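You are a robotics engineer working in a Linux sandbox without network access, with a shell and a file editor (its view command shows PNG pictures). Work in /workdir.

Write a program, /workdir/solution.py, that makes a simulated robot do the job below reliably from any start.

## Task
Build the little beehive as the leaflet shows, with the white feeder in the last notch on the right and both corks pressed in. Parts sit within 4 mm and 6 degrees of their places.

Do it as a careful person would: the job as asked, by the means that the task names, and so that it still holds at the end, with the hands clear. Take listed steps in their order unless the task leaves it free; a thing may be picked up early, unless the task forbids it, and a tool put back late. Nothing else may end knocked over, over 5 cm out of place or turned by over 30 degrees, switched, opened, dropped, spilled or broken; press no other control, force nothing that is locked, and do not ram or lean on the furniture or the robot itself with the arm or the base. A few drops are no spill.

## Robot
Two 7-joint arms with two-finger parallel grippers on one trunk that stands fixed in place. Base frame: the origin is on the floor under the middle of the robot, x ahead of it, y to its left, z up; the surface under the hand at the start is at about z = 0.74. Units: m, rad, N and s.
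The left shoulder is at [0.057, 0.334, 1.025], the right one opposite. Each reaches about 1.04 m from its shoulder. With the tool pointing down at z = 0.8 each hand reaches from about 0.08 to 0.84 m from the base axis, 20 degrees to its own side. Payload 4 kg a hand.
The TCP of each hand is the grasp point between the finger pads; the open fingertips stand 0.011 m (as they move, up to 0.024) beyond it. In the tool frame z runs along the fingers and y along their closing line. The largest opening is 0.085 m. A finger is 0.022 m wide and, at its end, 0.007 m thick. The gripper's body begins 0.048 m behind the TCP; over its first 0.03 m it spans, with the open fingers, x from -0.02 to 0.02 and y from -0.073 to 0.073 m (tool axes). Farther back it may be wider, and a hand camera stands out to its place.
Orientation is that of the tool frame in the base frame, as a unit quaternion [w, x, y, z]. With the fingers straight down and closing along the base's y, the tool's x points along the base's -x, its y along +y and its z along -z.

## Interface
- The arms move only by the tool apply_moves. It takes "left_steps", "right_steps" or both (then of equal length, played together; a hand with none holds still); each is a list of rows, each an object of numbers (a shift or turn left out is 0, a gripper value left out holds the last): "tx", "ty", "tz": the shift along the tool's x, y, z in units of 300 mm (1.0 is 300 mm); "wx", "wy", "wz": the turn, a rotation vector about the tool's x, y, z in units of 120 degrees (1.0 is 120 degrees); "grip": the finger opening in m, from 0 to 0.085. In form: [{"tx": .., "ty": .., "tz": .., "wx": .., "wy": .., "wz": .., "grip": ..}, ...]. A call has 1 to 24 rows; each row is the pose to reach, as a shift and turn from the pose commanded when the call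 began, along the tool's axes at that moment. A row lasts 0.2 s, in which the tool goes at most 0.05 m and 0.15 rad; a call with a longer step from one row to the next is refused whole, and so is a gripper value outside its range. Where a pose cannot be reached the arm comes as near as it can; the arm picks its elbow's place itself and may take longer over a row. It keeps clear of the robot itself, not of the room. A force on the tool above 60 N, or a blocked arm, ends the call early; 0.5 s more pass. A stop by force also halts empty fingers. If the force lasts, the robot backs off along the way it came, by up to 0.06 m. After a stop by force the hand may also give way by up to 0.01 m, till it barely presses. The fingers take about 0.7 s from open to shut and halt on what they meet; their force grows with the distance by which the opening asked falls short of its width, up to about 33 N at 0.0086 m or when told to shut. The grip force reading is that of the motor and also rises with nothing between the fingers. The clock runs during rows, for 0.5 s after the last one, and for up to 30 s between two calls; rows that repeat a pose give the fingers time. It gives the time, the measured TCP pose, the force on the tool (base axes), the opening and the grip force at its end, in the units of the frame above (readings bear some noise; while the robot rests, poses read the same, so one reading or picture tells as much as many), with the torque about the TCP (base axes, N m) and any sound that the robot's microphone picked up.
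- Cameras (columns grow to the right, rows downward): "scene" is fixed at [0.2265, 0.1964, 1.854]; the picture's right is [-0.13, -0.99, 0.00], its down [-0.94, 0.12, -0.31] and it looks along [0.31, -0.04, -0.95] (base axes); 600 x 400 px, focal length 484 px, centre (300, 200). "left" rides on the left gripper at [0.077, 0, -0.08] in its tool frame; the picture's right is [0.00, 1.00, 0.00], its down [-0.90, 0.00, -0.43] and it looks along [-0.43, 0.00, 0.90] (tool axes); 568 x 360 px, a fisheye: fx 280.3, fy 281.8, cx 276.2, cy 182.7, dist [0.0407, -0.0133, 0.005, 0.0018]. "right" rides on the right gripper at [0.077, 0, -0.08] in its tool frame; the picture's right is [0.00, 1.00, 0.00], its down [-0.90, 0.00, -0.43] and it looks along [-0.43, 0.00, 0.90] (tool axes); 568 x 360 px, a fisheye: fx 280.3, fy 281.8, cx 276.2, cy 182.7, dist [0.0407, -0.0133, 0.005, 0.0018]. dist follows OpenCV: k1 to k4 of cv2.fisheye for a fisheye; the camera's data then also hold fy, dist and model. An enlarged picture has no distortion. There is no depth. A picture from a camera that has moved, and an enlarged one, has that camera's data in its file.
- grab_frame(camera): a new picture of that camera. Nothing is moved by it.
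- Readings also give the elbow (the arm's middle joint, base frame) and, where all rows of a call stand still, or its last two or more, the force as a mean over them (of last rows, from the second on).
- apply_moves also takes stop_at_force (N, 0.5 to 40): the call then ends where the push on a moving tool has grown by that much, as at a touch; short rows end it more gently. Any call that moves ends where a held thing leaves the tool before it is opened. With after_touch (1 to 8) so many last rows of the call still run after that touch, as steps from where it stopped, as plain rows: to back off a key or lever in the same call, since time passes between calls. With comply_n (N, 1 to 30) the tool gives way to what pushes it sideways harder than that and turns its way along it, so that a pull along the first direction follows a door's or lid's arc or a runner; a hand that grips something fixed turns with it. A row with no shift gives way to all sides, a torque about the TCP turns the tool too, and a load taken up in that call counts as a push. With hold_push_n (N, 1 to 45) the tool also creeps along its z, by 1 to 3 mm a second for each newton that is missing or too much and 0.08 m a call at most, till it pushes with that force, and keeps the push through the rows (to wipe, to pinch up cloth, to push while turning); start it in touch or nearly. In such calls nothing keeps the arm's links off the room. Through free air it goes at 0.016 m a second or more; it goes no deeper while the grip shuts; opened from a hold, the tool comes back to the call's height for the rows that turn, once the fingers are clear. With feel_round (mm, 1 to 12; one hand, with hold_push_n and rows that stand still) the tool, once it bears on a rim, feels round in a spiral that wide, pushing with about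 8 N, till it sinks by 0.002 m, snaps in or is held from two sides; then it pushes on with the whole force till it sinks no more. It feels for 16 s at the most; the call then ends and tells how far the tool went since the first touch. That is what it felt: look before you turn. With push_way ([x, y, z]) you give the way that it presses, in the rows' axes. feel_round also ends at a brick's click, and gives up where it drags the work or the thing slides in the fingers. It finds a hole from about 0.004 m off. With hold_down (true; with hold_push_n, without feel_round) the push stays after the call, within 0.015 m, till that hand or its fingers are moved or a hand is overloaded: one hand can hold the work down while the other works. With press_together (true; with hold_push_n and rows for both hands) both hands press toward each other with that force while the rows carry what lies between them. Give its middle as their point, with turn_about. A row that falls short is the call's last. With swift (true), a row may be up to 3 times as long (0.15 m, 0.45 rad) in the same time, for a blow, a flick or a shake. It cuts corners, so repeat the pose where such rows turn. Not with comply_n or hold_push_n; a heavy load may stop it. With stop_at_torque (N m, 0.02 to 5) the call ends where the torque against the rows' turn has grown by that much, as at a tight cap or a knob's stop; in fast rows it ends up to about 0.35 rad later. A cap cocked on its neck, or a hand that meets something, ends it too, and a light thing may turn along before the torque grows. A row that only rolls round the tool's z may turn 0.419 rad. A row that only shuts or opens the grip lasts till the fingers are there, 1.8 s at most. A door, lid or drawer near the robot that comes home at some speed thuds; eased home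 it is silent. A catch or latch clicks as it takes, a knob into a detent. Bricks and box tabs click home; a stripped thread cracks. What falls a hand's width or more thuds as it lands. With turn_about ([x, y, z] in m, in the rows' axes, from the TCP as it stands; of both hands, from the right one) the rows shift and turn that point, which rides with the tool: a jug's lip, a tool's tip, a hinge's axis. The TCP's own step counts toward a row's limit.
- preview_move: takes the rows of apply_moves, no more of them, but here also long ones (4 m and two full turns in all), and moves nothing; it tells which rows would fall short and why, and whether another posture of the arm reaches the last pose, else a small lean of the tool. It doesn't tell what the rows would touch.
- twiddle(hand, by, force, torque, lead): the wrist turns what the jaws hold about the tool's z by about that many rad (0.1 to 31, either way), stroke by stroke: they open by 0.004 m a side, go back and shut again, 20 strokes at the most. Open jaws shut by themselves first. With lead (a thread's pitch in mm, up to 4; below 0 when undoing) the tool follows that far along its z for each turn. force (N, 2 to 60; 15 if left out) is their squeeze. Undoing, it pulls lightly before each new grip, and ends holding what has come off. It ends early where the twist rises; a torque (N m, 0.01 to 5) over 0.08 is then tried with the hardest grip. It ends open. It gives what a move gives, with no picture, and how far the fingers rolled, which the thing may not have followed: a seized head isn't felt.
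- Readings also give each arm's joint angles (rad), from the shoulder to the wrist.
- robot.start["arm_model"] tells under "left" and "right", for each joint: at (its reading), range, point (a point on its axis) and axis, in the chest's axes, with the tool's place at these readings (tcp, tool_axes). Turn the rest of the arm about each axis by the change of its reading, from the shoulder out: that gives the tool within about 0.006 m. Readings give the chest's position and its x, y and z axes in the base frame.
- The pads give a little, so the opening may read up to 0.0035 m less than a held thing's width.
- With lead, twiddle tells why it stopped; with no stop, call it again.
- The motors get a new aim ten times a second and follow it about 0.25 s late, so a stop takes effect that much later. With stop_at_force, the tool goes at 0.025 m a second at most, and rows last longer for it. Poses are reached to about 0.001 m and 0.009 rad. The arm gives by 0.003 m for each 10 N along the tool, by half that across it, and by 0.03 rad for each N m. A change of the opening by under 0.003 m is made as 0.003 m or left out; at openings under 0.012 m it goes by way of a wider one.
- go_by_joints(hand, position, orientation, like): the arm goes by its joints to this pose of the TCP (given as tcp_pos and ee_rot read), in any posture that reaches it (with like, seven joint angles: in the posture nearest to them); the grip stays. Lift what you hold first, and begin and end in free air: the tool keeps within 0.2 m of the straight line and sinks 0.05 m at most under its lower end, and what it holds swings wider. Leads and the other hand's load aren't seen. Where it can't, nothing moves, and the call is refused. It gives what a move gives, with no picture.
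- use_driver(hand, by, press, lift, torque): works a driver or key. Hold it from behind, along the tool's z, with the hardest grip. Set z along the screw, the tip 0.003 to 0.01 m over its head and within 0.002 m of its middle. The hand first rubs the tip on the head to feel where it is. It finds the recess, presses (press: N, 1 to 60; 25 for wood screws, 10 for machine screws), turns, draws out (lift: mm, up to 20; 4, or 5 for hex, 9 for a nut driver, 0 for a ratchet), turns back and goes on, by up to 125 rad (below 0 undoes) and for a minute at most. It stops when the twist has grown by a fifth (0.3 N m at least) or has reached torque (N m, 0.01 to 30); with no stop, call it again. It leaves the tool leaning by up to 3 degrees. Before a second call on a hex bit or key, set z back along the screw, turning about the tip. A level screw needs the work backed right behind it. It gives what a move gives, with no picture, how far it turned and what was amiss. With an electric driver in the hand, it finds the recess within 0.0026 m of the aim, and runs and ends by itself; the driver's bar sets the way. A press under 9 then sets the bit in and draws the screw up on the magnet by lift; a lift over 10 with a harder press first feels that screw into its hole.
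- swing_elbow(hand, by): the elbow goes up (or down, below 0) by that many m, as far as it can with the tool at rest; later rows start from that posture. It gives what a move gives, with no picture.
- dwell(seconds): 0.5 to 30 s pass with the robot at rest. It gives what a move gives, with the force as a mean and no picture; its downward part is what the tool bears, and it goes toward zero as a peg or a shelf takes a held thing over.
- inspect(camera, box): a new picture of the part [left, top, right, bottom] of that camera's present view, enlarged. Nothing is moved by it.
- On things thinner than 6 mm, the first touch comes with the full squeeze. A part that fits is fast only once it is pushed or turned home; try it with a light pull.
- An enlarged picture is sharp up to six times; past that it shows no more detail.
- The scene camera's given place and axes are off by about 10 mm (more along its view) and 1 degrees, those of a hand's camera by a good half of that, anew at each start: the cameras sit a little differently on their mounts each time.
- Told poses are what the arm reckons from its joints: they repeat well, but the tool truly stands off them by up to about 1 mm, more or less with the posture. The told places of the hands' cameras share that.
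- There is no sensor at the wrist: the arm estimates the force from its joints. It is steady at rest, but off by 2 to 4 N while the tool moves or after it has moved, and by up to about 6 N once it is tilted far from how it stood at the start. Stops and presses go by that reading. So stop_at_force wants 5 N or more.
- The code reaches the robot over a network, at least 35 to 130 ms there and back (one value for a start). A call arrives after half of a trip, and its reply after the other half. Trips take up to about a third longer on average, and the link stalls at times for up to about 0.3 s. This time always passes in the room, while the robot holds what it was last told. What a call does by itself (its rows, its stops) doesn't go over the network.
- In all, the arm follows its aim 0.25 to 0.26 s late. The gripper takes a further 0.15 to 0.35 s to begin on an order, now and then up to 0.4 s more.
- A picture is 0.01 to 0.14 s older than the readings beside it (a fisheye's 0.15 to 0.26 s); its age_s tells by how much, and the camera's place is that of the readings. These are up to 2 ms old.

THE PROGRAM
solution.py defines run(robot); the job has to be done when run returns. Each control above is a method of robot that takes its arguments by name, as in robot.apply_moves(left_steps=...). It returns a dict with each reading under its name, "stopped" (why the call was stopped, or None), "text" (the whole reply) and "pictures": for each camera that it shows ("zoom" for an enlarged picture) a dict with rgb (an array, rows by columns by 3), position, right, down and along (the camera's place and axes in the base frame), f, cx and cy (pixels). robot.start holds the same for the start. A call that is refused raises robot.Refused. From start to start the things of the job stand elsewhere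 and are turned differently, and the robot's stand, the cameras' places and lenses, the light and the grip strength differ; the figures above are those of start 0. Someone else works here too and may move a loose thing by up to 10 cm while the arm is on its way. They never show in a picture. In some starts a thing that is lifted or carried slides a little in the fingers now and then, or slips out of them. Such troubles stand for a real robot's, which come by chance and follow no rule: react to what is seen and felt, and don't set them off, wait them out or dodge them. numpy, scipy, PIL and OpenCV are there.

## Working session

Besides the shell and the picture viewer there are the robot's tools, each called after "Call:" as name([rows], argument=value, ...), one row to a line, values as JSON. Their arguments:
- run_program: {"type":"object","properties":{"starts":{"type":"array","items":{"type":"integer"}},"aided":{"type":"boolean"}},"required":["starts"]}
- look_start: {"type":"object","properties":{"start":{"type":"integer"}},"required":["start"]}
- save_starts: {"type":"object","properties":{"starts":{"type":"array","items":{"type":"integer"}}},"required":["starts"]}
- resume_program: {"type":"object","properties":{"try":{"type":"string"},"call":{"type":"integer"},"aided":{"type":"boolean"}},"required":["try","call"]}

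Start 0 reads:
clock: 0.0
left_tcp_pos: [0.5271, 0.3409, 1.0022]
left_ee_rot: [0.001, -0.002, 1.0, -0.002]
left_contact_force: [0.0, 0.0, 0.0]
left_ft_torque: [0.0, 0.0, 0.0]
left_opening: 0.0852
left_grip_force: 0.1
left_joint angles: [-0.66, 0.66, -1.129, 1.454, 0.593, 1.398, 2.653]
left_elbow: [0.2549, 0.4918, 1.361]
right_tcp_pos: [0.45, -0.0947, 1.0687]
right_ee_rot: [0.0, 0.001, 1.0, 0.0]
right_contact_force: [0.0, 0.0, 0.0]
right_ft_torque: [0.0, 0.0, 0.0]
right_opening: 0.0852
right_grip_force: 0.0
right_joint angles: [0.274, 0.38, -0.407, 1.344, 0.148, 1.445, 2.468]
right_elbow: [0.2101, -0.294, 1.416]
chest position: [0.0, -0.0001, 1.0248]
chest axes: [[1.0, -0.0004, 0.0], [0.0004, 1.0, 0.0], [0.0, 0.0, 1.0]]
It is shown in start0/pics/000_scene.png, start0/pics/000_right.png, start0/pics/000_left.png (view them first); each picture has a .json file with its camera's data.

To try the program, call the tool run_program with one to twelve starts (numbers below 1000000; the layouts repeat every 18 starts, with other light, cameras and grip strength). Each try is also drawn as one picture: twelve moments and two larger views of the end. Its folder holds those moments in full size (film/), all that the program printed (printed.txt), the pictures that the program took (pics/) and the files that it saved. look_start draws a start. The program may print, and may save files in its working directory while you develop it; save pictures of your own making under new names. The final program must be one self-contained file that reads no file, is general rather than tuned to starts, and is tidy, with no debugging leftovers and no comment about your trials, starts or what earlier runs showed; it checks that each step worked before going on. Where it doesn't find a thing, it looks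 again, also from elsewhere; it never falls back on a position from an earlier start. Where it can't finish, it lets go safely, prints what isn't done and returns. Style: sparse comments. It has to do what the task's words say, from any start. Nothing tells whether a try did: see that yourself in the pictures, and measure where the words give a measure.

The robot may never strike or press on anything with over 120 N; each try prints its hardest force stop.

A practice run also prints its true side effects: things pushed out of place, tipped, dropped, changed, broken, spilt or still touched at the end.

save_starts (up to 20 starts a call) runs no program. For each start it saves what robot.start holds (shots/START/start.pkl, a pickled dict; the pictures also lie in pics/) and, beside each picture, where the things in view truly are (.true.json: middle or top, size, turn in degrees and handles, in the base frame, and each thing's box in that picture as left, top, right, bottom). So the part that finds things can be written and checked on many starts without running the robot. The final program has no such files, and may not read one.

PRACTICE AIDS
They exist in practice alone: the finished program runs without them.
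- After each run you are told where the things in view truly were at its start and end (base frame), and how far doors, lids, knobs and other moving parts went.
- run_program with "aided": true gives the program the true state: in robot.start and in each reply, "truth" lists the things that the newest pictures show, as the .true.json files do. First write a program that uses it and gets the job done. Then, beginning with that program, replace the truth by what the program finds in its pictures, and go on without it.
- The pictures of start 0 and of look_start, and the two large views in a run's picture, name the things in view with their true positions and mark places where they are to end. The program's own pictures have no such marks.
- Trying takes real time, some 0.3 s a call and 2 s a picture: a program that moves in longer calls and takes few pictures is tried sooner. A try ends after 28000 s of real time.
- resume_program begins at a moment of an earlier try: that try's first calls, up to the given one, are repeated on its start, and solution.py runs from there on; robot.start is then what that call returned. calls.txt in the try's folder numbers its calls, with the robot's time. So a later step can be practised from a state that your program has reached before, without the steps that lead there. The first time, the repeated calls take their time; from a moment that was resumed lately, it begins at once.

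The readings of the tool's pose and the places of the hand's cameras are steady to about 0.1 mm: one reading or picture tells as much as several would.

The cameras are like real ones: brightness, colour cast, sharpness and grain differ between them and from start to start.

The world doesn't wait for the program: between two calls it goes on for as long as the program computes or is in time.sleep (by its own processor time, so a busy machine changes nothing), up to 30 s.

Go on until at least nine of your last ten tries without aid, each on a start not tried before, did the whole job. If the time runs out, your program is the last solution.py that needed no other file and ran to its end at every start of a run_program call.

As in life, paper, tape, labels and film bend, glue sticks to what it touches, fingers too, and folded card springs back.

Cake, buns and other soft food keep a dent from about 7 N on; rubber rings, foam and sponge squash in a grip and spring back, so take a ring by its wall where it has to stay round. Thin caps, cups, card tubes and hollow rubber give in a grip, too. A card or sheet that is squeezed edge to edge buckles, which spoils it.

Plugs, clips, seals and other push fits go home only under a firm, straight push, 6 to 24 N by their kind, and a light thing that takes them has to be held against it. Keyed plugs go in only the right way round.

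```bash
cd /workdir; ls -laR . | head -50; cat start0/pics/*.json; nproc; free -g; python3 -c "import cv2, numpy, scipy; print(cv2.__version__, numpy.__version__, scipy.__version__)"
```

```text
.:
total 16
drwxr-xr-x  4 agent agent 4096 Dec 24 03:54 .
drwxr-xr-x 22 root  root  4096 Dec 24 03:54 ..
drwxr-xr-x  2 agent agent 4096 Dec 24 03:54 pics
drwxr-xr-x  3 agent agent 4096 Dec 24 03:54 start0

./pics:
total 8
drwxr-xr-x 2 agent agent 4096 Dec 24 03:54 .
drwxr-xr-x 4 agent agent 4096 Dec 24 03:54 ..

./start0:
total 12
drwxr-xr-x 3 agent agent 4096 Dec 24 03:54 .
drwxr-xr-x 4 agent agent 4096 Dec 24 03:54 ..
drwxr-xr-x 2 agent agent 4096 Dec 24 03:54 pics

./start0/pics:
total 996
drwxr-xr-x 2 agent agent   4096 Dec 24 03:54 .
drwxr-xr-x 3 agent agent   4096 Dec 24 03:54 ..
-rw-r--r-- 1 agent agent    266 Jan  1  1970 000_left.json
-rw-r--r-- 1 agent agent 318602 Jan  1  1970 000_left.png
-rw-r--r-- 1 agent agent    272 Jan  1  1970 000_right.json
-rw-r--r-- 1 agent agent 318294 Jan  1  1970 000_right.png
-rw-r--r-- 1 agent agent    198 Jan  1  1970 000_scene.json
-rw-r--r-- 1 agent agent 357212 Jan  1  1970 000_scene.png
{"position": [0.45, 0.3405, 1.0825], "right": [-0.003, 1.0, -0.0049], "down": [0.9024, 0.0049, 0.431], "along": [0.431, -0.0032, -0.9024], "f": 280.3, "cx": 276.2, "cy": 182.7, "fy": 281.8, "dist": [0.0407, -0.0133, 0.005, 0.0018], "model": "fisheye", "age_s": 0.19}{"position": [0.3737, -0.0946, 1.148], "right": [0.0021, 1.0, -0.0019], "down": [0.9029, -0.0012, 0.4297], "along": [0.4297, -0.0027, -0.9029], "f": 280.3, "cx": 276.2, "cy": 182.7, "fy": 281.8, "dist": [0.0407, -0.0133, 0.005, 0.0018], "model": "fisheye", "age_s": 0.215}{"position": [0.2265, 0.1964, 1.854], "right": [-0.1278, -0.9918, 0.0], "down": [-0.9435, 0.1216, -0.3081], "along": [0.3056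, -0.0394, -0.9513], "f": 483.5, "cx": 300.0, "cy": 200.0, "age_s": 0.043}2
               total        used        free      shared  buff/cache   available
Mem:               3           0           3           0           0           3
Swap:              0           0           0
4.12.0 2.3.5 1.16.1
```

View /workdir/start0/pics/000_scene.png

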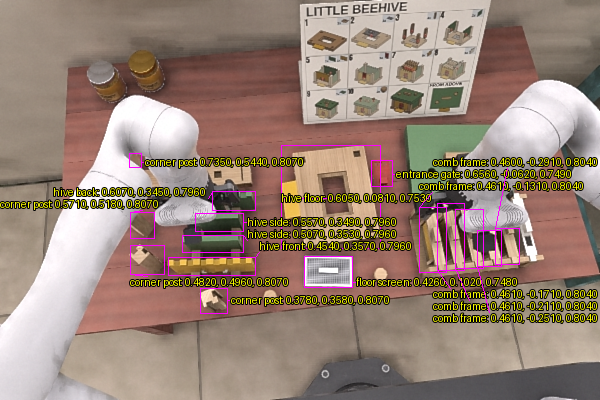

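View /workdir/start0/pics/000_right.png

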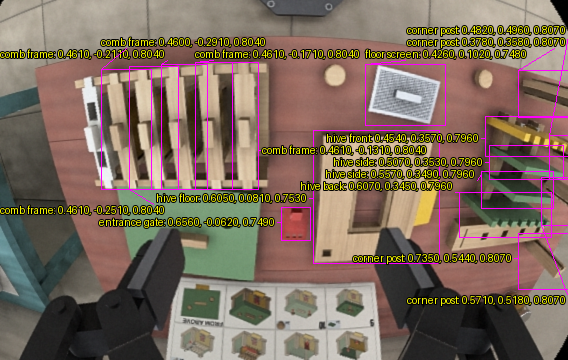

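View /workdir/start0/pics/000_left.png

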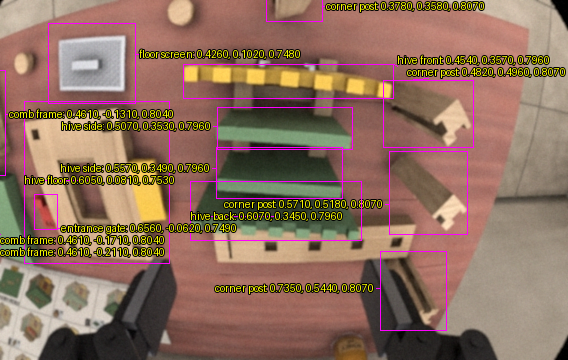

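Call:
save_starts(starts=[0,1,2,3,4,5,6,7,8,9,10,11,12,13,14,15,16,17])

```text
shots/0: start.pkl, pics/000_scene.true.json, pics/000_right.true.json, pics/000_left.true.json
shots/1: start.pkl, pics/000_scene.true.json, pics/000_right.true.json, pics/000_left.true.json
shots/2: start.pkl, pics/000_scene.true.json, pics/000_right.true.json, pics/000_left.true.json
shots/3: start.pkl, pics/000_scene.true.json, pics/000_right.true.json, pics/000_left.true.json
shots/4: start.pkl, pics/000_scene.true.json, pics/000_right.true.json, pics/000_left.true.json
shots/5: start.pkl, pics/000_scene.true.json, pics/000_right.true.json, pics/000_left.true.json
shots/6: start.pkl, pics/000_scene.true.json, pics/000_right.true.json, pics/000_left.true.json
shots/7: start.pkl, pics/000_scene.true.json, pics/000_right.true.json, pics/000_left.true.json
shots/8: start.pkl, pics/000_scene.true.json, pics/000_right.true.json, pics/000_left.true.json
shots/9: start.pkl, pics/000_scene.true.json, pics/000_right.true.json, pics/000_left.true.json
shots/10: start.pkl, pics/000_scene.true.json, pics/000_right.true.json, pics/000_left.true.json
shots/11: start.pkl, pics/000_scene.true.json, pics/000_right.true.json, pics/000_left.true.json
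shots/12: start.pkl, pics/000_scene.true.json, pics/000_right.true.json, pics/000_left.true.json
shots/13: start.pkl, pics/000_scene.true.json, pics/000_right.true.json, pics/000_left.true.json
shots/14: start.pkl, pics/000_scene.true.json, pics/000_right.true.json, pics/000_left.true.json
shots/15: start.pkl, pics/000_scene.true.json, pics/000_right.true.json, pics/000_left.true.json
shots/16: start.pkl, pics/000_scene.true.json, pics/000_right.true.json, pics/000_left.true.json
shots/17: start.pkl, pics/000_scene.true.json, pics/000_right.true.json, pics/000_left.true.json
```

Call:
look_start(start=1)

```text
clock: 0.0
left_tcp_pos: [0.4875, 0.3947, 1.0148]
left_ee_rot: [0.0, 0.0, 1.0, 0.0]
left_contact_force: [0.0, 0.0, 0.0]
left_ft_torque: [0.0, 0.0, 0.0]
left_opening: 0.0853
left_grip_force: 0.1
left_joint angles: [0.503, 0.424, 0.965, 1.593, -0.356, 1.314, -2.628]
left_elbow: [0.22, 0.2512, 1.4059]
right_tcp_pos: [0.3733, -0.0427, 1.0263]
right_ee_rot: [0.0, 0.001, 1.0, 0.0]
right_contact_force: [0.0, 0.0, 0.0]
right_ft_torque: [0.0, 0.0, 0.0]
right_opening: 0.0853
right_grip_force: 0.2
right_joint angles: [0.649, 0.305, -0.122, 1.56, 0.038, 1.279, 2.363]
right_elbow: [0.1631, -0.2579, 1.426]
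chest position: [0.0001, -0.0001, 1.0247]
chest axes: [[1.0, -0.0004, 0.0], [0.0004, 1.0, 0.0], [0.0, 0.0, 1.0]]
pictures: runs/002_start1/pics/000_scene.png, runs/002_start1/pics/000_right.png, runs/002_start1/pics/000_left.png
```

```bash
cd /workdir; ls shots/0 shots/0/pics; cat shots/0/pics/000_scene.true.json; echo; python3 -c "
import pickle
d=pickle.load(open('shots/0/start.pkl','rb'))
for k,v in d.items():
    if k!='pictures': print(k,v)
for c,p in d['pictures'].items(): print(c,{k:(v if k!='rgb' else v.shape) for k,v in p.items()})
"
```

```text
shots/0:
pics
start.pkl

shots/0/pics:
000_left.json
000_left.png
000_left.true.json
000_right.json
000_right.png
000_right.true.json
000_scene.json
000_scene.png
000_scene.true.json
{"time_s": 0.0, "things": [{"name": "hive floor", "centre": [0.605, 0.081, 0.753], "size": [0.236, 0.214, 0.026], "yaw": -179.0, "tilt": 0, "foot_top_z": [0.74, 0.766], "box": [281, 145, 380, 248]}, {"name": "floor screen", "centre": [0.426, 0.102, 0.748], "size": [0.11, 0.07, 0.017], "yaw": -97.0, "tilt": 0, "foot_top_z": [0.74, 0.757], "box": [304, 256, 352, 287]}, {"name": "corner post", "centre": [0.571, 0.518, 0.807], "size": [0.03, 0.03, 0.134], "yaw": -38.0, "tilt": 0, "foot_top_z": [0.74, 0.874], "box": [130, 212, 154, 238]}, {"name": "corner post", "centre": [0.378, 0.358, 0.807], "size": [0.03, 0.03, 0.134], "yaw": -165.0, "tilt": 0, "foot_top_z": [0.74, 0.874], "box": [200, 288, 227, 313]}, {"name": "corner post", "centre": [0.735, 0.544, 0.807], "size": [0.03, 0.03, 0.134], "yaw": 83.0, "tilt": 0, "foot_top_z": [0.74, 0.874], "box": [129, 153, 141, 167]}, {"name": "corner post", "centre": [0.482, 0.496, 0.807], "size": [0.03, 0.03, 0.134], "yaw": -48.0, "tilt": 0, "foot_top_z": [0.74, 0.874], "box": [130, 245, 164, 274]}, {"name":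 "hive front", "centre": [0.454, 0.357, 0.796], "size": [0.177, 0.018, 0.1], "yaw": -95.0, "tilt": 0, "foot_top_z": [0.746, 0.846], "box": [168, 257, 255, 275]}, {"name": "hive back", "centre": [0.607, 0.345, 0.796], "size": [0.177, 0.012, 0.1], "yaw": -95.0, "tilt": 0, "foot_top_z": [0.746, 0.846], "box": [212, 191, 255, 210]}, {"name": "hive side", "centre": [0.507, 0.353, 0.796], "size": [0.119, 0.012, 0.1], "yaw": -95.0, "tilt": 0, "foot_top_z": [0.746, 0.846], "box": [182, 235, 243, 252]}, {"name": "hive side", "centre": [0.557, 0.349, 0.796], "size": [0.119, 0.012, 0.1], "yaw": -95.0, "tilt": 0, "foot_top_z": [0.746, 0.846], "box": [195, 213, 243, 231]}, {"name": "entrance gate", "centre": [0.656, -0.062, 0.749], "size": [0.045, 0.018, 0.068], "yaw": 88.0, "tilt": 90, "foot_top_z": [0.74, 0.757], "box": [371, 160, 392, 186]}, {"name": "comb frame", "centre": [0.461, -0.131, 0.804], "size": [0.022, 0.154, 0.097], "yaw": -90.0, "tilt": 0, "foot_top_z": [0.756, 0.853], "box": [419, 207, 446, 272]}, {"name": "comb frame", "centre": [0.461, -0.171, 0.804], "size": [0.022, 0.154, 0.097], "yaw": -90.0, "tilt": 0, "foot_top_z": [0.756, 0.853], "box": [437, 203, 464, 270]}, {"name": "comb frame", "centre": [0.461, -0.211, 0.804], "size": [0.022, 0.154, 0.097], "yaw": -90.0, "tilt": 0, "foot_top_z": [0.756, 0.853], "box": [455, 209, 483, 268]}, {"name": "comb frame", "centre": [0.461, -0.251, 0.804], "size": [0.022, 0.154, 0.097], "yaw": -90.0, "tilt": 0, "foot_top_z": [0.756, 0.853], "box": [477, 230, 501, 266]}, {"name": "comb frame", "centre": [0.46, -0.291, 0.804], "size": [0.022, 0.154, 0.097], "yaw": -90.0, "tilt": 0, "foot_top_z": [0.756, 0.853], "box": [495, 228, 519, 264]}]}
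stopped None
text clock: 0.0
left_tcp_pos: [0.5271, 0.3409, 1.0022]
left_ee_rot: [0.001, -0.002, 1.0, -0.002]
left_contact_force: [0.0, 0.0, 0.0]
left_ft_torque: [0.0, 0.0, 0.0]
left_opening: 0.0852
left_grip_force: 0.1
left_joint angles: [-0.66, 0.66, -1.129, 1.454, 0.593, 1.398, 2.653]
left_elbow: [0.2549, 0.4918, 1.361]
right_tcp_pos: [0.45, -0.0947, 1.0687]
right_ee_rot: [0.0, 0.001, 1.0, 0.0]
right_contact_force: [0.0, 0.0, 0.0]
right_ft_torque: [0.0, 0.0, 0.0]
right_opening: 0.0852
right_grip_force: 0.0
right_joint angles: [0.274, 0.38, -0.407, 1.344, 0.148, 1.445, 2.468]
right_elbow: [0.2101, -0.294, 1.416]
chest position: [0.0, -0.0001, 1.0248]
chest axes: [[1.0, -0.0004, 0.0], [0.0004, 1.0, 0.0], [0.0, 0.0, 1.0]]
clock 0.0
left_tcp_pos [0.5271, 0.3409, 1.0022]
left_ee_rot [0.001, -0.002, 1.0, -0.002]
left_contact_force [0.0, 0.0, 0.0]
left_ft_torque [0.0, 0.0, 0.0]
left_opening 0.0852
left_grip_force 0.1
left_joint angles [-0.66, 0.66, -1.129, 1.454, 0.593, 1.398, 2.653]
left_elbow [0.2549, 0.4918, 1.361]
right_tcp_pos [0.45, -0.0947, 1.0687]
right_ee_rot [0.0, 0.001, 1.0, 0.0]
right_contact_force [0.0, 0.0, 0.0]
right_ft_torque [0.0, 0.0, 0.0]
right_opening 0.0852
right_grip_force 0.0
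right_joint angles [0.274, 0.38, -0.407, 1.344, 0.148, 1.445, 2.468]
right_elbow [0.2101, -0.294, 1.416]
chest position [0.0, -0.0001, 1.0248]
chest axes [[1.0, -0.0004, 0.0], [0.0004, 1.0, 0.0], [0.0, 0.0, 1.0]]
arm_model {'left': {'at': [-0.65956, 0.65886, -1.12888, 1.45421, 0.59376, 1.39853, 2.65238], 'range': [[-3.05433, 3.05433], [-2.19911, 2.19911], [-3.05433, 3.05433], [0.03491, 2.53073], [-3.05433, 3.05433], [-2.04204, 2.04204], [-3.05433, 3.05433]], 'point': [[0.06, 0.33, -0.1284], [0.0567, 0.3342, 0.0], [0.1546, 0.4182, 0.1663], [0.2544, 0.4922, 0.3362], [0.4342, 0.3913, 0.3047], [0.5265, 0.3425, 0.2869], [0.5267, 0.3417, 0.1194]], 'axis': [[0.0, 0.0, -1.0], [-0.6128, 0.7903, 0.0], [0.4838, 0.3752, 0.7907], [0.3028, 0.7759, -0.5534], [0.8718, -0.4601, -0.1681], [0.4664, 0.8846, -0.0022], [0.0019, -0.0035, -1.0]], 'slides': [False, False, False, False, False, False, False], 'tcp': [0.527, 0.3412, -0.0226], 'tool_axes': [[-1.0, -0.004, -0.0019], [-0.004, 1.0, -0.0035], [0.0019, -0.0035, -1.0]]}, 'right': {'at': [0.27402, 0.38118, -0.40596, 1.34425, 0.14888, 1.44583, 2.46842], 'range': [[-3.05433, 3.05433], [-2.19911, 2.19911], [-3.05433, 3.05433], [0.03491, 2.53073], [-3.05433, 3.05433], [-2.04204, 2.04204], [-3.05433, 3.05433]], 'point': [[0.06, -0.33, -0.1284], [0.0615, -0.3352, 0.0], [0.1385, -0.3201, 0.1953], [0.21, -0.2939, 0.3915], [0.368, -0.1601, 0.3665], [0.4501, -0.0946, 0.3533], [0.4501, -0.0944, 0.1858]], 'axis': [[0.0, 0.0, 1.0], [-0.2706, 0.9627, 0.0], [-0.3582, -0.1007, -0.9282], [-0.6015, 0.7853, 0.1469], [-0.7763, -0.6179, 0.1246], [-0.6228, 0.7824, -0.0002], [-0.0002, 0.0001, 1.0]], 'slides': [False, False, False, False, False, False, False], 'tcp': [0.4501, -0.0944, 0.0438], 'tool_axes': [[-1.0, 0.0008, -0.0002], [0.0008, 1.0, -0.0001], [0.0002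, -0.0001, -1.0]]}}
scene {'position': array([0.2265, 0.1964, 1.854 ]), 'right': array([-0.1278, -0.9918,  0.    ]), 'down': array([-0.9435,  0.1216, -0.3081]), 'along': array([ 0.3056, -0.0394, -0.9513]), 'f': 483.5, 'cx': 300.0, 'cy': 200.0, 'age_s': 0.043, 'rgb': (400, 600, 3)}
right {'position': array([ 0.3737, -0.0946,  1.148 ]), 'right': array([ 0.0021,  1.    , -0.0019]), 'down': array([ 0.9029, -0.0012,  0.4297]), 'along': array([ 0.4297, -0.0027, -0.9029]), 'f': 280.3, 'cx': 276.2, 'cy': 182.7, 'fy': 281.8, 'dist': array([ 0.0407, -0.0133,  0.005 ,  0.0018]), 'model': 'fisheye', 'age_s': 0.215, 'rgb': (360, 568, 3)}
left {'position': array([0.45  , 0.3405, 1.0825]), 'right': array([-0.003 ,  1.    , -0.0049]), 'down': array([0.9024, 0.0049, 0.431 ]), 'along': array([ 0.431 , -0.0032, -0.9024]), 'f': 280.3, 'cx': 276.2, 'cy': 182.7, 'fy': 281.8, 'dist': array([ 0.0407, -0.0133,  0.005 ,  0.0018]), 'model': 'fisheye', 'age_s': 0.19, 'rgb': (360, 568, 3)}
```

View /workdir/runs/002_start1/pics/000_scene.png

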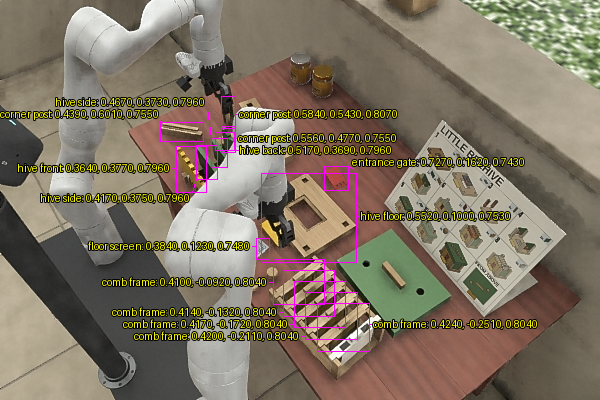

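```bash
cd /workdir; mkdir -p v; cat > sheet.py <<'E'
import pickle,numpy as np,cv2,json
for cam in ['scene']:
  for k in range(3):
    ims=[]
    for s in range(k*6,k*6+6):
        d=pickle.load(open(f'shots/{s}/start.pkl','rb'))
        im=d['pictures'][cam]['rgb'].copy()
        cv2.putText(im,str(s),(5,25),0,1,(255,255,0),2)
        ims.append(im)
    cv2.imwrite(f'v/{cam}{k}.png',np.vstack([np.hstack(ims[i*3:i*3+3]) for i in range(2)])[:,:,::-1])
for s in range(18):
    T={}
    for c in ['scene','left','right']:
        for t in json.load(open(f'shots/{s}/pics/000_{c}.true.json'))['things']:
            T[(t['name'],tuple(t['centre']))]=t
    print('==',s)
    n=0
    for k in sorted(T):
        t=T[k]
        if t['name']=='comb frame':
            n+=1
            if n>1: continue
        if s<3: print('  ',{a:b for a,b in t.items() if a not in('box','foot_top_z')})
        else: print('  ',t['name'],t['centre'],t['yaw'],t['tilt'],end=';')
    print()
E
python3 sheet.py
cat > solution.py <<'E'
import numpy as np
def run(robot):
    robot.inspect(camera='scene',box=[295,0,495,130])
    for i in range(3):
        for j in range(2):
            robot.inspect(camera='scene',box=[300+j*85,10+i*33,300+j*85+100,10+i*33+50])
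E
```

```text
== 0
   {'name': 'comb frame', 'centre': [0.46, -0.291, 0.804], 'size': [0.022, 0.154, 0.097], 'yaw': -90.0, 'tilt': 0}
   {'name': 'corner post', 'centre': [0.378, 0.358, 0.807], 'size': [0.03, 0.03, 0.134], 'yaw': -165.0, 'tilt': 0}
   {'name': 'corner post', 'centre': [0.482, 0.496, 0.807], 'size': [0.03, 0.03, 0.134], 'yaw': -48.0, 'tilt': 0}
   {'name': 'corner post', 'centre': [0.571, 0.518, 0.807], 'size': [0.03, 0.03, 0.134], 'yaw': -38.0, 'tilt': 0}
   {'name': 'corner post', 'centre': [0.735, 0.544, 0.807], 'size': [0.03, 0.03, 0.134], 'yaw': 83.0, 'tilt': 0}
   {'name': 'entrance gate', 'centre': [0.656, -0.062, 0.749], 'size': [0.045, 0.018, 0.068], 'yaw': 88.0, 'tilt': 90}
   {'name': 'floor screen', 'centre': [0.426, 0.102, 0.748], 'size': [0.11, 0.07, 0.017], 'yaw': -97.0, 'tilt': 0}
   {'name': 'hive back', 'centre': [0.607, 0.345, 0.796], 'size': [0.177, 0.012, 0.1], 'yaw': -95.0, 'tilt': 0}
   {'name': 'hive floor', 'centre': [0.605, 0.081, 0.753], 'size': [0.236, 0.214, 0.026], 'yaw': -179.0, 'tilt': 0}
   {'name': 'hive front', 'centre': [0.454, 0.357, 0.796], 'size': [0.177, 0.018, 0.1], 'yaw': -95.0, 'tilt': 0}
   {'name': 'hive side', 'centre': [0.507, 0.353, 0.796], 'size': [0.119, 0.012, 0.1], 'yaw': -95.0, 'tilt': 0}
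   {'name': 'hive side', 'centre': [0.557, 0.349, 0.796], 'size': [0.119, 0.012, 0.1], 'yaw': -95.0, 'tilt': 0}

== 1
   {'name': 'comb frame', 'centre': [0.41, -0.092, 0.804], 'size': [0.022, 0.154, 0.097], 'yaw': -85.0, 'tilt': 0}
   {'name': 'corner post', 'centre': [0.439, 0.601, 0.755], 'size': [0.03, 0.03, 0.134], 'yaw': 91.0, 'tilt': 90}
   {'name': 'corner post', 'centre': [0.469, 0.27, 0.807], 'size': [0.03, 0.03, 0.134], 'yaw': -31.0, 'tilt': 0}
   {'name': 'corner post', 'centre': [0.556, 0.477, 0.755], 'size': [0.03, 0.03, 0.134], 'yaw': -74.0, 'tilt': 90}
   {'name': 'corner post', 'centre': [0.584, 0.543, 0.807], 'size': [0.03, 0.03, 0.134], 'yaw': -177.0, 'tilt': 0}
   {'name': 'entrance gate', 'centre': [0.727, 0.162, 0.743], 'size': [0.045, 0.018, 0.068], 'yaw': 175.0, 'tilt': 74}
   {'name': 'floor screen', 'centre': [0.384, 0.123, 0.748], 'size': [0.11, 0.07, 0.017], 'yaw': -79.0, 'tilt': 0}
   {'name': 'hive back', 'centre': [0.517, 0.369, 0.796], 'size': [0.177, 0.012, 0.1], 'yaw': -91.0, 'tilt': 0}
   {'name': 'hive floor', 'centre': [0.552, 0.1, 0.753], 'size': [0.236, 0.214, 0.026], 'yaw': -90.0, 'tilt': 0}
   {'name': 'hive front', 'centre': [0.364, 0.377, 0.796], 'size': [0.177, 0.018, 0.1], 'yaw': -92.0, 'tilt': 0}
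   {'name': 'hive side', 'centre': [0.417, 0.375, 0.796], 'size': [0.119, 0.012, 0.1], 'yaw': -92.0, 'tilt': 0}
   {'name': 'hive side', 'centre': [0.467, 0.373, 0.796], 'size': [0.119, 0.012, 0.1], 'yaw': -92.0, 'tilt': 0}

== 2
   {'name': 'comb frame', 'centre': [0.345, -0.289, 0.804], 'size': [0.022, 0.154, 0.097], 'yaw': -92.0, 'tilt': 0}
   {'name': 'corner post', 'centre': [0.482, 0.515, 0.807], 'size': [0.03, 0.03, 0.134], 'yaw': -80.0, 'tilt': 0}
   {'name': 'corner post', 'centre': [0.642, 0.25, 0.807], 'size': [0.03, 0.03, 0.134], 'yaw': 161.0, 'tilt': 0}
   {'name': 'corner post', 'centre': [0.653, 0.363, 0.807], 'size': [0.03, 0.03, 0.134], 'yaw': 42.0, 'tilt': 0}
   {'name': 'corner post', 'centre': [0.657, 0.457, 0.807], 'size': [0.03, 0.03, 0.134], 'yaw': 169.0, 'tilt': 0}
   {'name': 'entrance gate', 'centre': [0.73, 0.047, 0.743], 'size': [0.045, 0.018, 0.068], 'yaw': 144.0, 'tilt': 74}
   {'name': 'floor screen', 'centre': [0.342, 0.116, 0.748], 'size': [0.11, 0.07, 0.017], 'yaw': -88.0, 'tilt': 0}
   {'name': 'hive back', 'centre': [0.51, 0.337, 0.796], 'size': [0.177, 0.012, 0.1], 'yaw': -80.0, 'tilt': 0}
   {'name': 'hive floor', 'centre': [0.502, 0.05, 0.753], 'size': [0.236, 0.214, 0.026], 'yaw': -90.0, 'tilt': 0}
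   {'name': 'hive front', 'centre': [0.359, 0.312, 0.796], 'size': [0.177, 0.018, 0.1], 'yaw': -80.0, 'tilt': 0}
   {'name': 'hive side', 'centre': [0.412, 0.321, 0.796], 'size': [0.119, 0.012, 0.1], 'yaw': -80.0, 'tilt': 0}
   {'name': 'hive side', 'centre': [0.461, 0.329, 0.796], 'size': [0.119, 0.012, 0.1], 'yaw': -80.0, 'tilt': 0}

== 3
   comb frame [0.397, -0.233, 0.804] -86.0 0;   corner post [0.449, 0.155, 0.807] -15.0 0;   corner post [0.511, 0.396, 0.807] 88.0 0;   corner post [0.542, 0.452, 0.807] 42.0 0;   corner post [0.697, 0.438, 0.807] 93.0 0;   entrance gate [0.344, 0.25, 0.743] -1.0 74;   floor screen [0.379, 0.011, 0.748] -97.0 0;   hive back [0.546, 0.271, 0.796] -96.0 0;   hive floor [0.558, -0.031, 0.753] -88.0 0;   hive front [0.393, 0.287, 0.796] -96.0 0;   hive side [0.446, 0.282, 0.796] -96.0 0;   hive side [0.496, 0.277, 0.796] -96.0 0;
== 4
   comb frame [0.446, -0.128, 0.804] -88.0 0;   corner post [0.532, 0.458, 0.807] -168.0 0;   corner post [0.596, 0.203, 0.807] 106.0 0;   corner post [0.676, 0.575, 0.807] 15.0 0;   corner post [0.903, 0.347, 0.755] 39.0 90;   entrance gate [0.413, 0.191, 0.743] 49.0 74;   floor screen [0.471, 0.056, 0.748] -179.0 0;   hive back [0.605, 0.347, 0.796] -91.0 0;   hive floor [0.669, 0.018, 0.753] -85.0 0;   hive front [0.451, 0.349, 0.796] -91.0 0;   hive side [0.505, 0.349, 0.796] -91.0 0;   hive side [0.555, 0.348, 0.796] -91.0 0;
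== 5
   comb frame [0.397, -0.452, 0.804] -91.0 0;   corner post [0.476, 0.109, 0.807] -179.0 0;   corner post [0.693, 0.229, 0.807] 88.0 0;   corner post [0.699, 0.411, 0.807] -32.0 0;   corner post [0.741, 0.263, 0.755] -80.0 90;   entrance gate [0.716, -0.002, 0.743] 29.0 74;   floor screen [0.381, -0.073, 0.748] -87.0 0;   hive back [0.52, 0.229, 0.796] -93.0 0;   hive floor [0.544, -0.054, 0.753] -89.0 0;   hive front [0.367, 0.235, 0.796] -93.0 0;   hive side [0.42, 0.233, 0.796] -93.0 0;   hive side [0.47, 0.231, 0.796] -93.0 0;
== 6
   comb frame [0.355, -0.383, 0.804] -92.0 0;   corner post [0.431, 0.423, 0.807] 91.0 0;   corner post [0.53, 0.466, 0.807] -49.0 0;   corner post [0.552, 0.319, 0.77] -75.0 73;   corner post [0.652, -0.04, 0.807] -120.0 0;   entrance gate [0.536, 0.269, 0.743] -133.0 74;   floor screen [0.315, -0.016, 0.748] -92.0 0;   hive back [0.467, 0.273, 0.796] -101.0 0;   hive floor [0.493, 0.01, 0.753] -91.0 0;   hive front [0.317, 0.303, 0.796] -101.0 0;   hive side [0.369, 0.292, 0.796] -101.0 0;   hive side [0.418, 0.283, 0.796] -101.0 0;
== 7
   comb frame [0.402, -0.271, 0.804] -93.0 0;   corner post [0.484, 0.545, 0.807] -59.0 0;   corner post [0.587, 0.6, 0.807] -95.0 0;   corner post [0.708, 0.01, 0.807] 74.0 0;   corner post [0.725, 0.224, 0.807] 87.0 0;   entrance gate [0.763, 0.465, 0.743] -18.0 74;   floor screen [0.378, 0.097, 0.748] -177.0 0;   hive back [0.541, 0.341, 0.796] -99.0 0;   hive floor [0.564, 0.079, 0.753] -91.0 0;   hive front [0.389, 0.363, 0.796] -99.0 0;   hive side [0.442, 0.355, 0.796] -99.0 0;   hive side [0.491, 0.348, 0.796] -99.0 0;
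== 8
   comb frame [0.408, -0.218, 0.804] -86.0 0;   corner post [0.441, 0.159, 0.807] 94.0 0;   corner post [0.496, 0.454, 0.807] 43.0 0;   corner post [0.695, 0.305, 0.807] -1.0 0;   corner post [0.697, 0.444, 0.807] 63.0 0;   entrance gate [0.407, 0.415, 0.743] 120.0 74;   floor screen [0.368, -0.034, 0.748] -67.0 0;   hive back [0.529, 0.265, 0.796] -88.0 0;   hive floor [0.552, 0.0, 0.753] -90.0 0;   hive front [0.376, 0.259, 0.796] -88.0 0;   hive side [0.43, 0.261, 0.796] -88.0 0;   hive side [0.48, 0.263, 0.796] -88.0 0;
== 9
   comb frame [0.357, -0.131, 0.804] -89.0 0;   corner post [0.365, 0.496, 0.807] -89.0 0;   corner post [0.477, 0.519, 0.807] 112.0 0;   corner post [0.645, 0.264, 0.807] 89.0 0;   corner post [0.672, 0.399, 0.807] -140.0 0;   entrance gate [0.669, 0.104, 0.743] -40.0 74;   floor screen [0.322, 0.126, 0.748] -108.0 0;   hive back [0.498, 0.37, 0.796] -91.0 0;   hive floor [0.499, 0.079, 0.753] -91.0 0;   hive front [0.345, 0.374, 0.796] -91.0 0;   hive side [0.398, 0.372, 0.796] -91.0 0;   hive side [0.448, 0.371, 0.796] -91.0 0;
== 10
   comb frame [0.459, -0.338, 0.804] -97.0 0;   corner post [0.743, 0.132, 0.807] 140.0 0;   corner post [0.743, 0.479, 0.807] 179.0 0;   corner post [0.761, 0.018, 0.807] 41.0 0;   corner post [0.771, 0.273, 0.807] -10.0 0;   entrance gate [0.489, 0.2, 0.743] -107.0 74;   floor screen [0.415, 0.043, 0.748] -96.0 0;   hive back [0.577, 0.33, 0.796] -105.0 0;   hive floor [0.598, 0.037, 0.753] -89.0 0;   hive front [0.429, 0.369, 0.796] -105.0 0;   hive side [0.48, 0.355, 0.796] -105.0 0;   hive side [0.529, 0.343, 0.796] -105.0 0;
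== 11
   comb frame [0.373, -0.15, 0.804] -88.0 0;   corner post [0.417, 0.522, 0.807] -72.0 0;   corner post [0.432, 0.284, 0.807] -27.0 0;   corner post [0.5, 0.56, 0.807] 152.0 0;   corner post [0.651, 0.464, 0.807] 134.0 0;   entrance gate [0.759, 0.19, 0.743] 148.0 74;   floor screen [0.311, 0.123, 0.748] -84.0 0;   hive back [0.474, 0.413, 0.796] -87.0 0;   hive floor [0.523, 0.077, 0.753] -98.0 0;   hive front [0.321, 0.405, 0.796] -87.0 0;   hive side [0.374, 0.408, 0.796] -87.0 0;   hive side [0.424, 0.41, 0.796] -87.0 0;
== 12
   comb frame [0.361, -0.294, 0.804] -86.0 0;   corner post [0.392, 0.325, 0.807] 52.0 0;   corner post [0.487, 0.362, 0.807] -78.0 0;   corner post [0.617, 0.459, 0.807] 109.0 0;   corner post [0.653, 0.277, 0.807] 39.0 0;   entrance gate [0.52, 0.182, 0.763] 73.0 90;   floor screen [0.313, 0.039, 0.748] -97.0 0;   hive back [0.478, 0.207, 0.796] -94.0 0;   hive floor [0.513, -0.075, 0.753] -96.0 0;   hive front [0.325, 0.217, 0.796] -94.0 0;   hive side [0.378, 0.213, 0.796] -94.0 0;   hive side [0.428, 0.21, 0.796] -94.0 0;
== 13
   comb frame [0.307, -0.189, 0.804] -82.0 0;   corner post [0.221, 0.367, 0.807] -134.0 0;   corner post [0.38, 0.503, 0.807] 75.0 0;   corner post [0.592, 0.365, 0.807] 83.0 0;   corner post [0.601, 0.504, 0.807] -17.0 0;   entrance gate [0.643, 0.121, 0.743] 132.0 74;   floor screen [0.293, 0.031, 0.748] -142.0 0;   hive back [0.463, 0.308, 0.796] -91.0 0;   hive floor [0.492, 0.013, 0.753] 90.0 0;   hive front [0.309, 0.311, 0.796] -91.0 0;   hive side [0.363, 0.31, 0.796] -91.0 0;   hive side [0.413, 0.309, 0.796] -91.0 0;
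== 14
   comb frame [0.359, -0.242, 0.804] -91.0 0;   corner post [0.495, 0.303, 0.803] 177.0 26;   corner post [0.52, 0.577, 0.807] -124.0 0;   corner post [0.642, 0.377, 0.807] -79.0 0;   corner post [0.676, 0.445, 0.807] 134.0 0;   entrance gate [0.659, 0.571, 0.743] 20.0 74;   floor screen [0.33, 0.147, 0.748] 4.0 0;   hive back [0.461, 0.386, 0.796] -91.0 6;   hive floor [0.547, 0.111, 0.753] 16.0 0;   hive front [0.312, 0.388, 0.796] -91.0 0;   hive side [0.365, 0.387, 0.796] -91.0 0;   hive side [0.415, 0.387, 0.796] -91.0 0;
== 15
   comb frame [0.397, -0.22, 0.804] -84.0 0;   corner post [0.327, 0.291, 0.807] 87.0 0;   corner post [0.338, 0.131, 0.807] -106.0 0;   corner post [0.609, 0.509, 0.807] -99.0 0;   corner post [0.759, 0.51, 0.755] 117.0 90;   entrance gate [0.797, 0.041, 0.743] -84.0 74;   floor screen [0.374, -0.025, 0.748] 180.0 0;   hive back [0.563, 0.256, 0.796] -96.0 0;   hive floor [0.557, -0.015, 0.753] -91.0 0;   hive front [0.411, 0.272, 0.796] -96.0 0;   hive side [0.464, 0.266, 0.796] -96.0 0;   hive side [0.513, 0.261, 0.796] -96.0 0;
== 16
   comb frame [0.402, -0.282, 0.804] -92.0 0;   corner post [0.468, 0.485, 0.807] -101.0 0;   corner post [0.544, 0.578, 0.807] 151.0 0;   corner post [0.61, 0.605, 0.807] -68.0 0;   corner post [0.719, 0.359, 0.807] -133.0 0;   entrance gate [0.704, 0.5, 0.743] -4.0 74;   floor screen [0.408, 0.117, 0.748] 47.0 0;   hive back [0.546, 0.343, 0.796] -80.0 0;   hive floor [0.621, 0.107, 0.753] 87.0 0;   hive front [0.395, 0.317, 0.796] -80.0 0;   hive side [0.447, 0.326, 0.796] -80.0 0;   hive side [0.497, 0.335, 0.796] -80.0 0;
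== 17
   comb frame [0.456, -0.404, 0.804] -90.0 0;   corner post [0.679, 0.185, 0.823] 92.0 0;   corner post [0.74, 0.097, 0.807] -105.0 0;   corner post [0.761, 0.405, 0.807] 159.0 0;   corner post [0.776, 0.341, 0.807] -163.0 0;   entrance gate [0.532, 0.107, 0.743] 102.0 74;   floor screen [0.442, 0.049, 0.748] -93.0 0;   hive back [0.577, 0.243, 0.796] -118.0 0;   hive floor [0.651, -0.063, 0.753] -89.0 0;   hive front [0.442, 0.316, 0.796] -118.0 0;   hive side [0.489, 0.291, 0.796] -118.0 0;   hive side [0.533, 0.267, 0.796] -118.0 0;
```

Call:
run_program(starts=[0], aided=true)

```text
start 0: the program ran to its end; ended at 0 s after 7 calls; force stops 0; side effects: none; picture: runs/003_start0/film.png
truly, at the start (base frame, m): hive floor middle [0.605, 0.081, 0.753], turned -179.0 degrees; floor screen middle [0.426, 0.102, 0.748], turned -97.0 degrees; corner post middle [0.571, 0.518, 0.807], turned -38.0 degrees; corner post middle [0.378, 0.358, 0.807], turned -165.0 degrees; corner post middle [0.735, 0.544, 0.807], turned 83.0 degrees; corner post middle [0.482, 0.496, 0.807], turned -48.0 degrees; hive front middle [0.454, 0.357, 0.796], turned -95.0 degrees; hive back middle [0.607, 0.345, 0.796], turned -95.0 degrees; hive side middle [0.507, 0.353, 0.796], turned -95.0 degrees; hive side middle [0.557, 0.349, 0.796], turned -95.0 degrees; entrance gate middle [0.656, -0.062, 0.749], turned 88.0 degrees; comb frame middle [0.461, -0.131, 0.804], turned -90.0 degrees; comb frame middle [0.461, -0.171, 0.804], turned -90.0 degrees; comb frame middle [0.461, -0.211, 0.804], turned -90.0 degrees; comb frame middle [0.461, -0.251, 0.804], turned -90.0 degrees; comb frame middle [0.46, -0.291, 0.804], turned -90.0 degrees
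truly, at the end (base frame, m): hive floor middle [0.605, 0.081, 0.753], turned -179.0 degrees; floor screen middle [0.426, 0.102, 0.748], turned -97.0 degrees; corner post middle [0.571, 0.518, 0.807], turned -38.0 degrees; corner post middle [0.378, 0.358, 0.807], turned -165.0 degrees; corner post middle [0.735, 0.544, 0.807], turned 83.0 degrees; corner post middle [0.482, 0.496, 0.807], turned -48.0 degrees; hive front middle [0.454, 0.357, 0.796], turned -95.0 degrees; hive back middle [0.607, 0.345, 0.796], turned -95.0 degrees; hive side middle [0.507, 0.353, 0.796], turned -95.0 degrees; hive side middle [0.557, 0.349, 0.796], turned -95.0 degrees; entrance gate middle [0.656, -0.062, 0.749], turned 88.0 degrees; comb frame middle [0.461, -0.131, 0.804], turned -90.0 degrees; comb frame middle [0.461, -0.171, 0.804], turned -90.0 degrees; comb frame middle [0.461, -0.211, 0.804], turned -90.0 degrees; comb frame middle [0.461, -0.251, 0.804], turned -90.0 degrees; comb frame middle [0.46, -0.291, 0.804], turned -90.0 degrees
```

View /workdir/v/scene0.png

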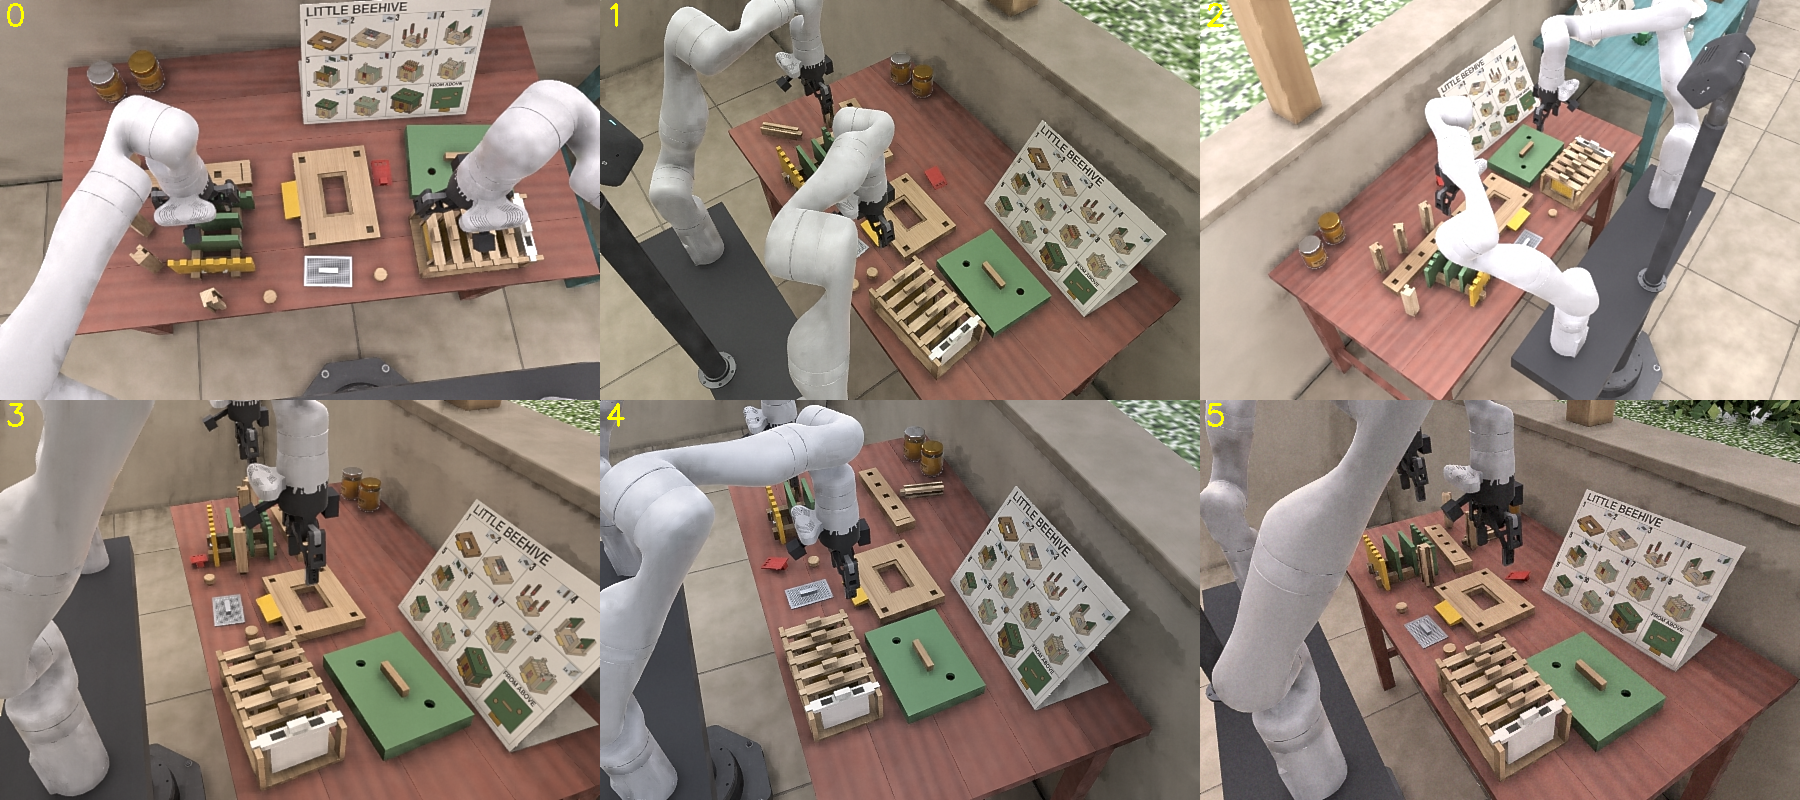

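```bash
cd /workdir; ls -R runs/003_start0; cat runs/003_start0/calls.txt; cat runs/003_start0/pics/*zoom.json | head -c 600; python3 -c "
from PIL import Image; import glob
for f in sorted(glob.glob('runs/003_start0/**/*.png',recursive=True)): print(f, Image.open(f).size)"
```

```text
runs/003_start0:
calls.txt
film
film.png
pics
printed.txt
solution.py

runs/003_start0/film:
00_0s.png
01_0s.png
02_0s.png
03_0s.png
04_0s.png
05_0s.png
06_0s.png
07_0s.png
08_0s.png
09_0s.png
10_0s.png
11_0s.png

runs/003_start0/pics:
000_left.json
000_left.png
000_right.json
000_right.png
000_scene.json
000_scene.png
001_zoom.json
001_zoom.png
002_zoom.json
002_zoom.png
003_zoom.json
003_zoom.png
004_zoom.json
004_zoom.png
005_zoom.json
005_zoom.png
006_zoom.json
006_zoom.png
007_zoom.json
007_zoom.png
1 0.1 s inspect
2 0.1 s inspect
3 0.2 s inspect
4 0.3 s inspect
5 0.3 s inspect
6 0.4 s inspect
7 0.5 s inspect
{"position": [0.2265, 0.1964, 1.854], "right": [-0.1278, -0.9918, 0.0], "down": [-0.9435, 0.1216, -0.3081], "along": [0.3056, -0.0394, -0.9513], "f": 1450.6, "cx": 15.0, "cy": 600.0, "age_s": 0.036}{"position": [0.2265, 0.1964, 1.854], "right": [-0.1278, -0.9918, 0.0], "down": [-0.9435, 0.1216, -0.3081], "along": [0.3056, -0.0394, -0.9513], "f": 2901.3, "cx": 0.0, "cy": 1190.0, "age_s": 0.039}{"position": [0.2265, 0.1964, 1.854], "right": [-0.1278, -0.9918, 0.0], "down": [-0.9435, 0.1216, -0.3081], "along": [0.3056, -0.0394, -0.9513], "f": 2901.3, "cx": -510.0, "cy": 1190.0, "age_s": 0.042}{"pruns/003_start0/film.png (1280, 1000)
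runs/003_start0/film/00_0s.png (640, 400)
runs/003_start0/film/01_0s.png (640, 400)
runs/003_start0/film/02_0s.png (640, 400)
runs/003_start0/film/03_0s.png (640, 400)
runs/003_start0/film/04_0s.png (640, 400)
runs/003_start0/film/05_0s.png (640, 400)
runs/003_start0/film/06_0s.png (640, 400)
runs/003_start0/film/07_0s.png (640, 400)
runs/003_start0/film/08_0s.png (640, 400)
runs/003_start0/film/09_0s.png (640, 400)
runs/003_start0/film/10_0s.png (640, 400)
runs/003_start0/film/11_0s.png (640, 400)
runs/003_start0/pics/000_left.png (568, 360)
runs/003_start0/pics/000_right.png (568, 360)
runs/003_start0/pics/000_scene.png (600, 400)
runs/003_start0/pics/001_zoom.png (600, 400)
runs/003_start0/pics/002_zoom.png (600, 400)
runs/003_start0/pics/003_zoom.png (600, 400)
runs/003_start0/pics/004_zoom.png (600, 400)
runs/003_start0/pics/005_zoom.png (600, 400)
runs/003_start0/pics/006_zoom.png (600, 400)
runs/003_start0/pics/007_zoom.png (600, 400)
```

```bash
cd /workdir; python3 -c "
import cv2,numpy as np
I=[cv2.imread(f'runs/003_start0/pics/00{i}_zoom.png') for i in range(2,8)]
cv2.imwrite('v/leaf.png',np.vstack([np.hstack(I[2*i:2*i+2]) for i in range(3)]))"
```

```text
(no output)
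```

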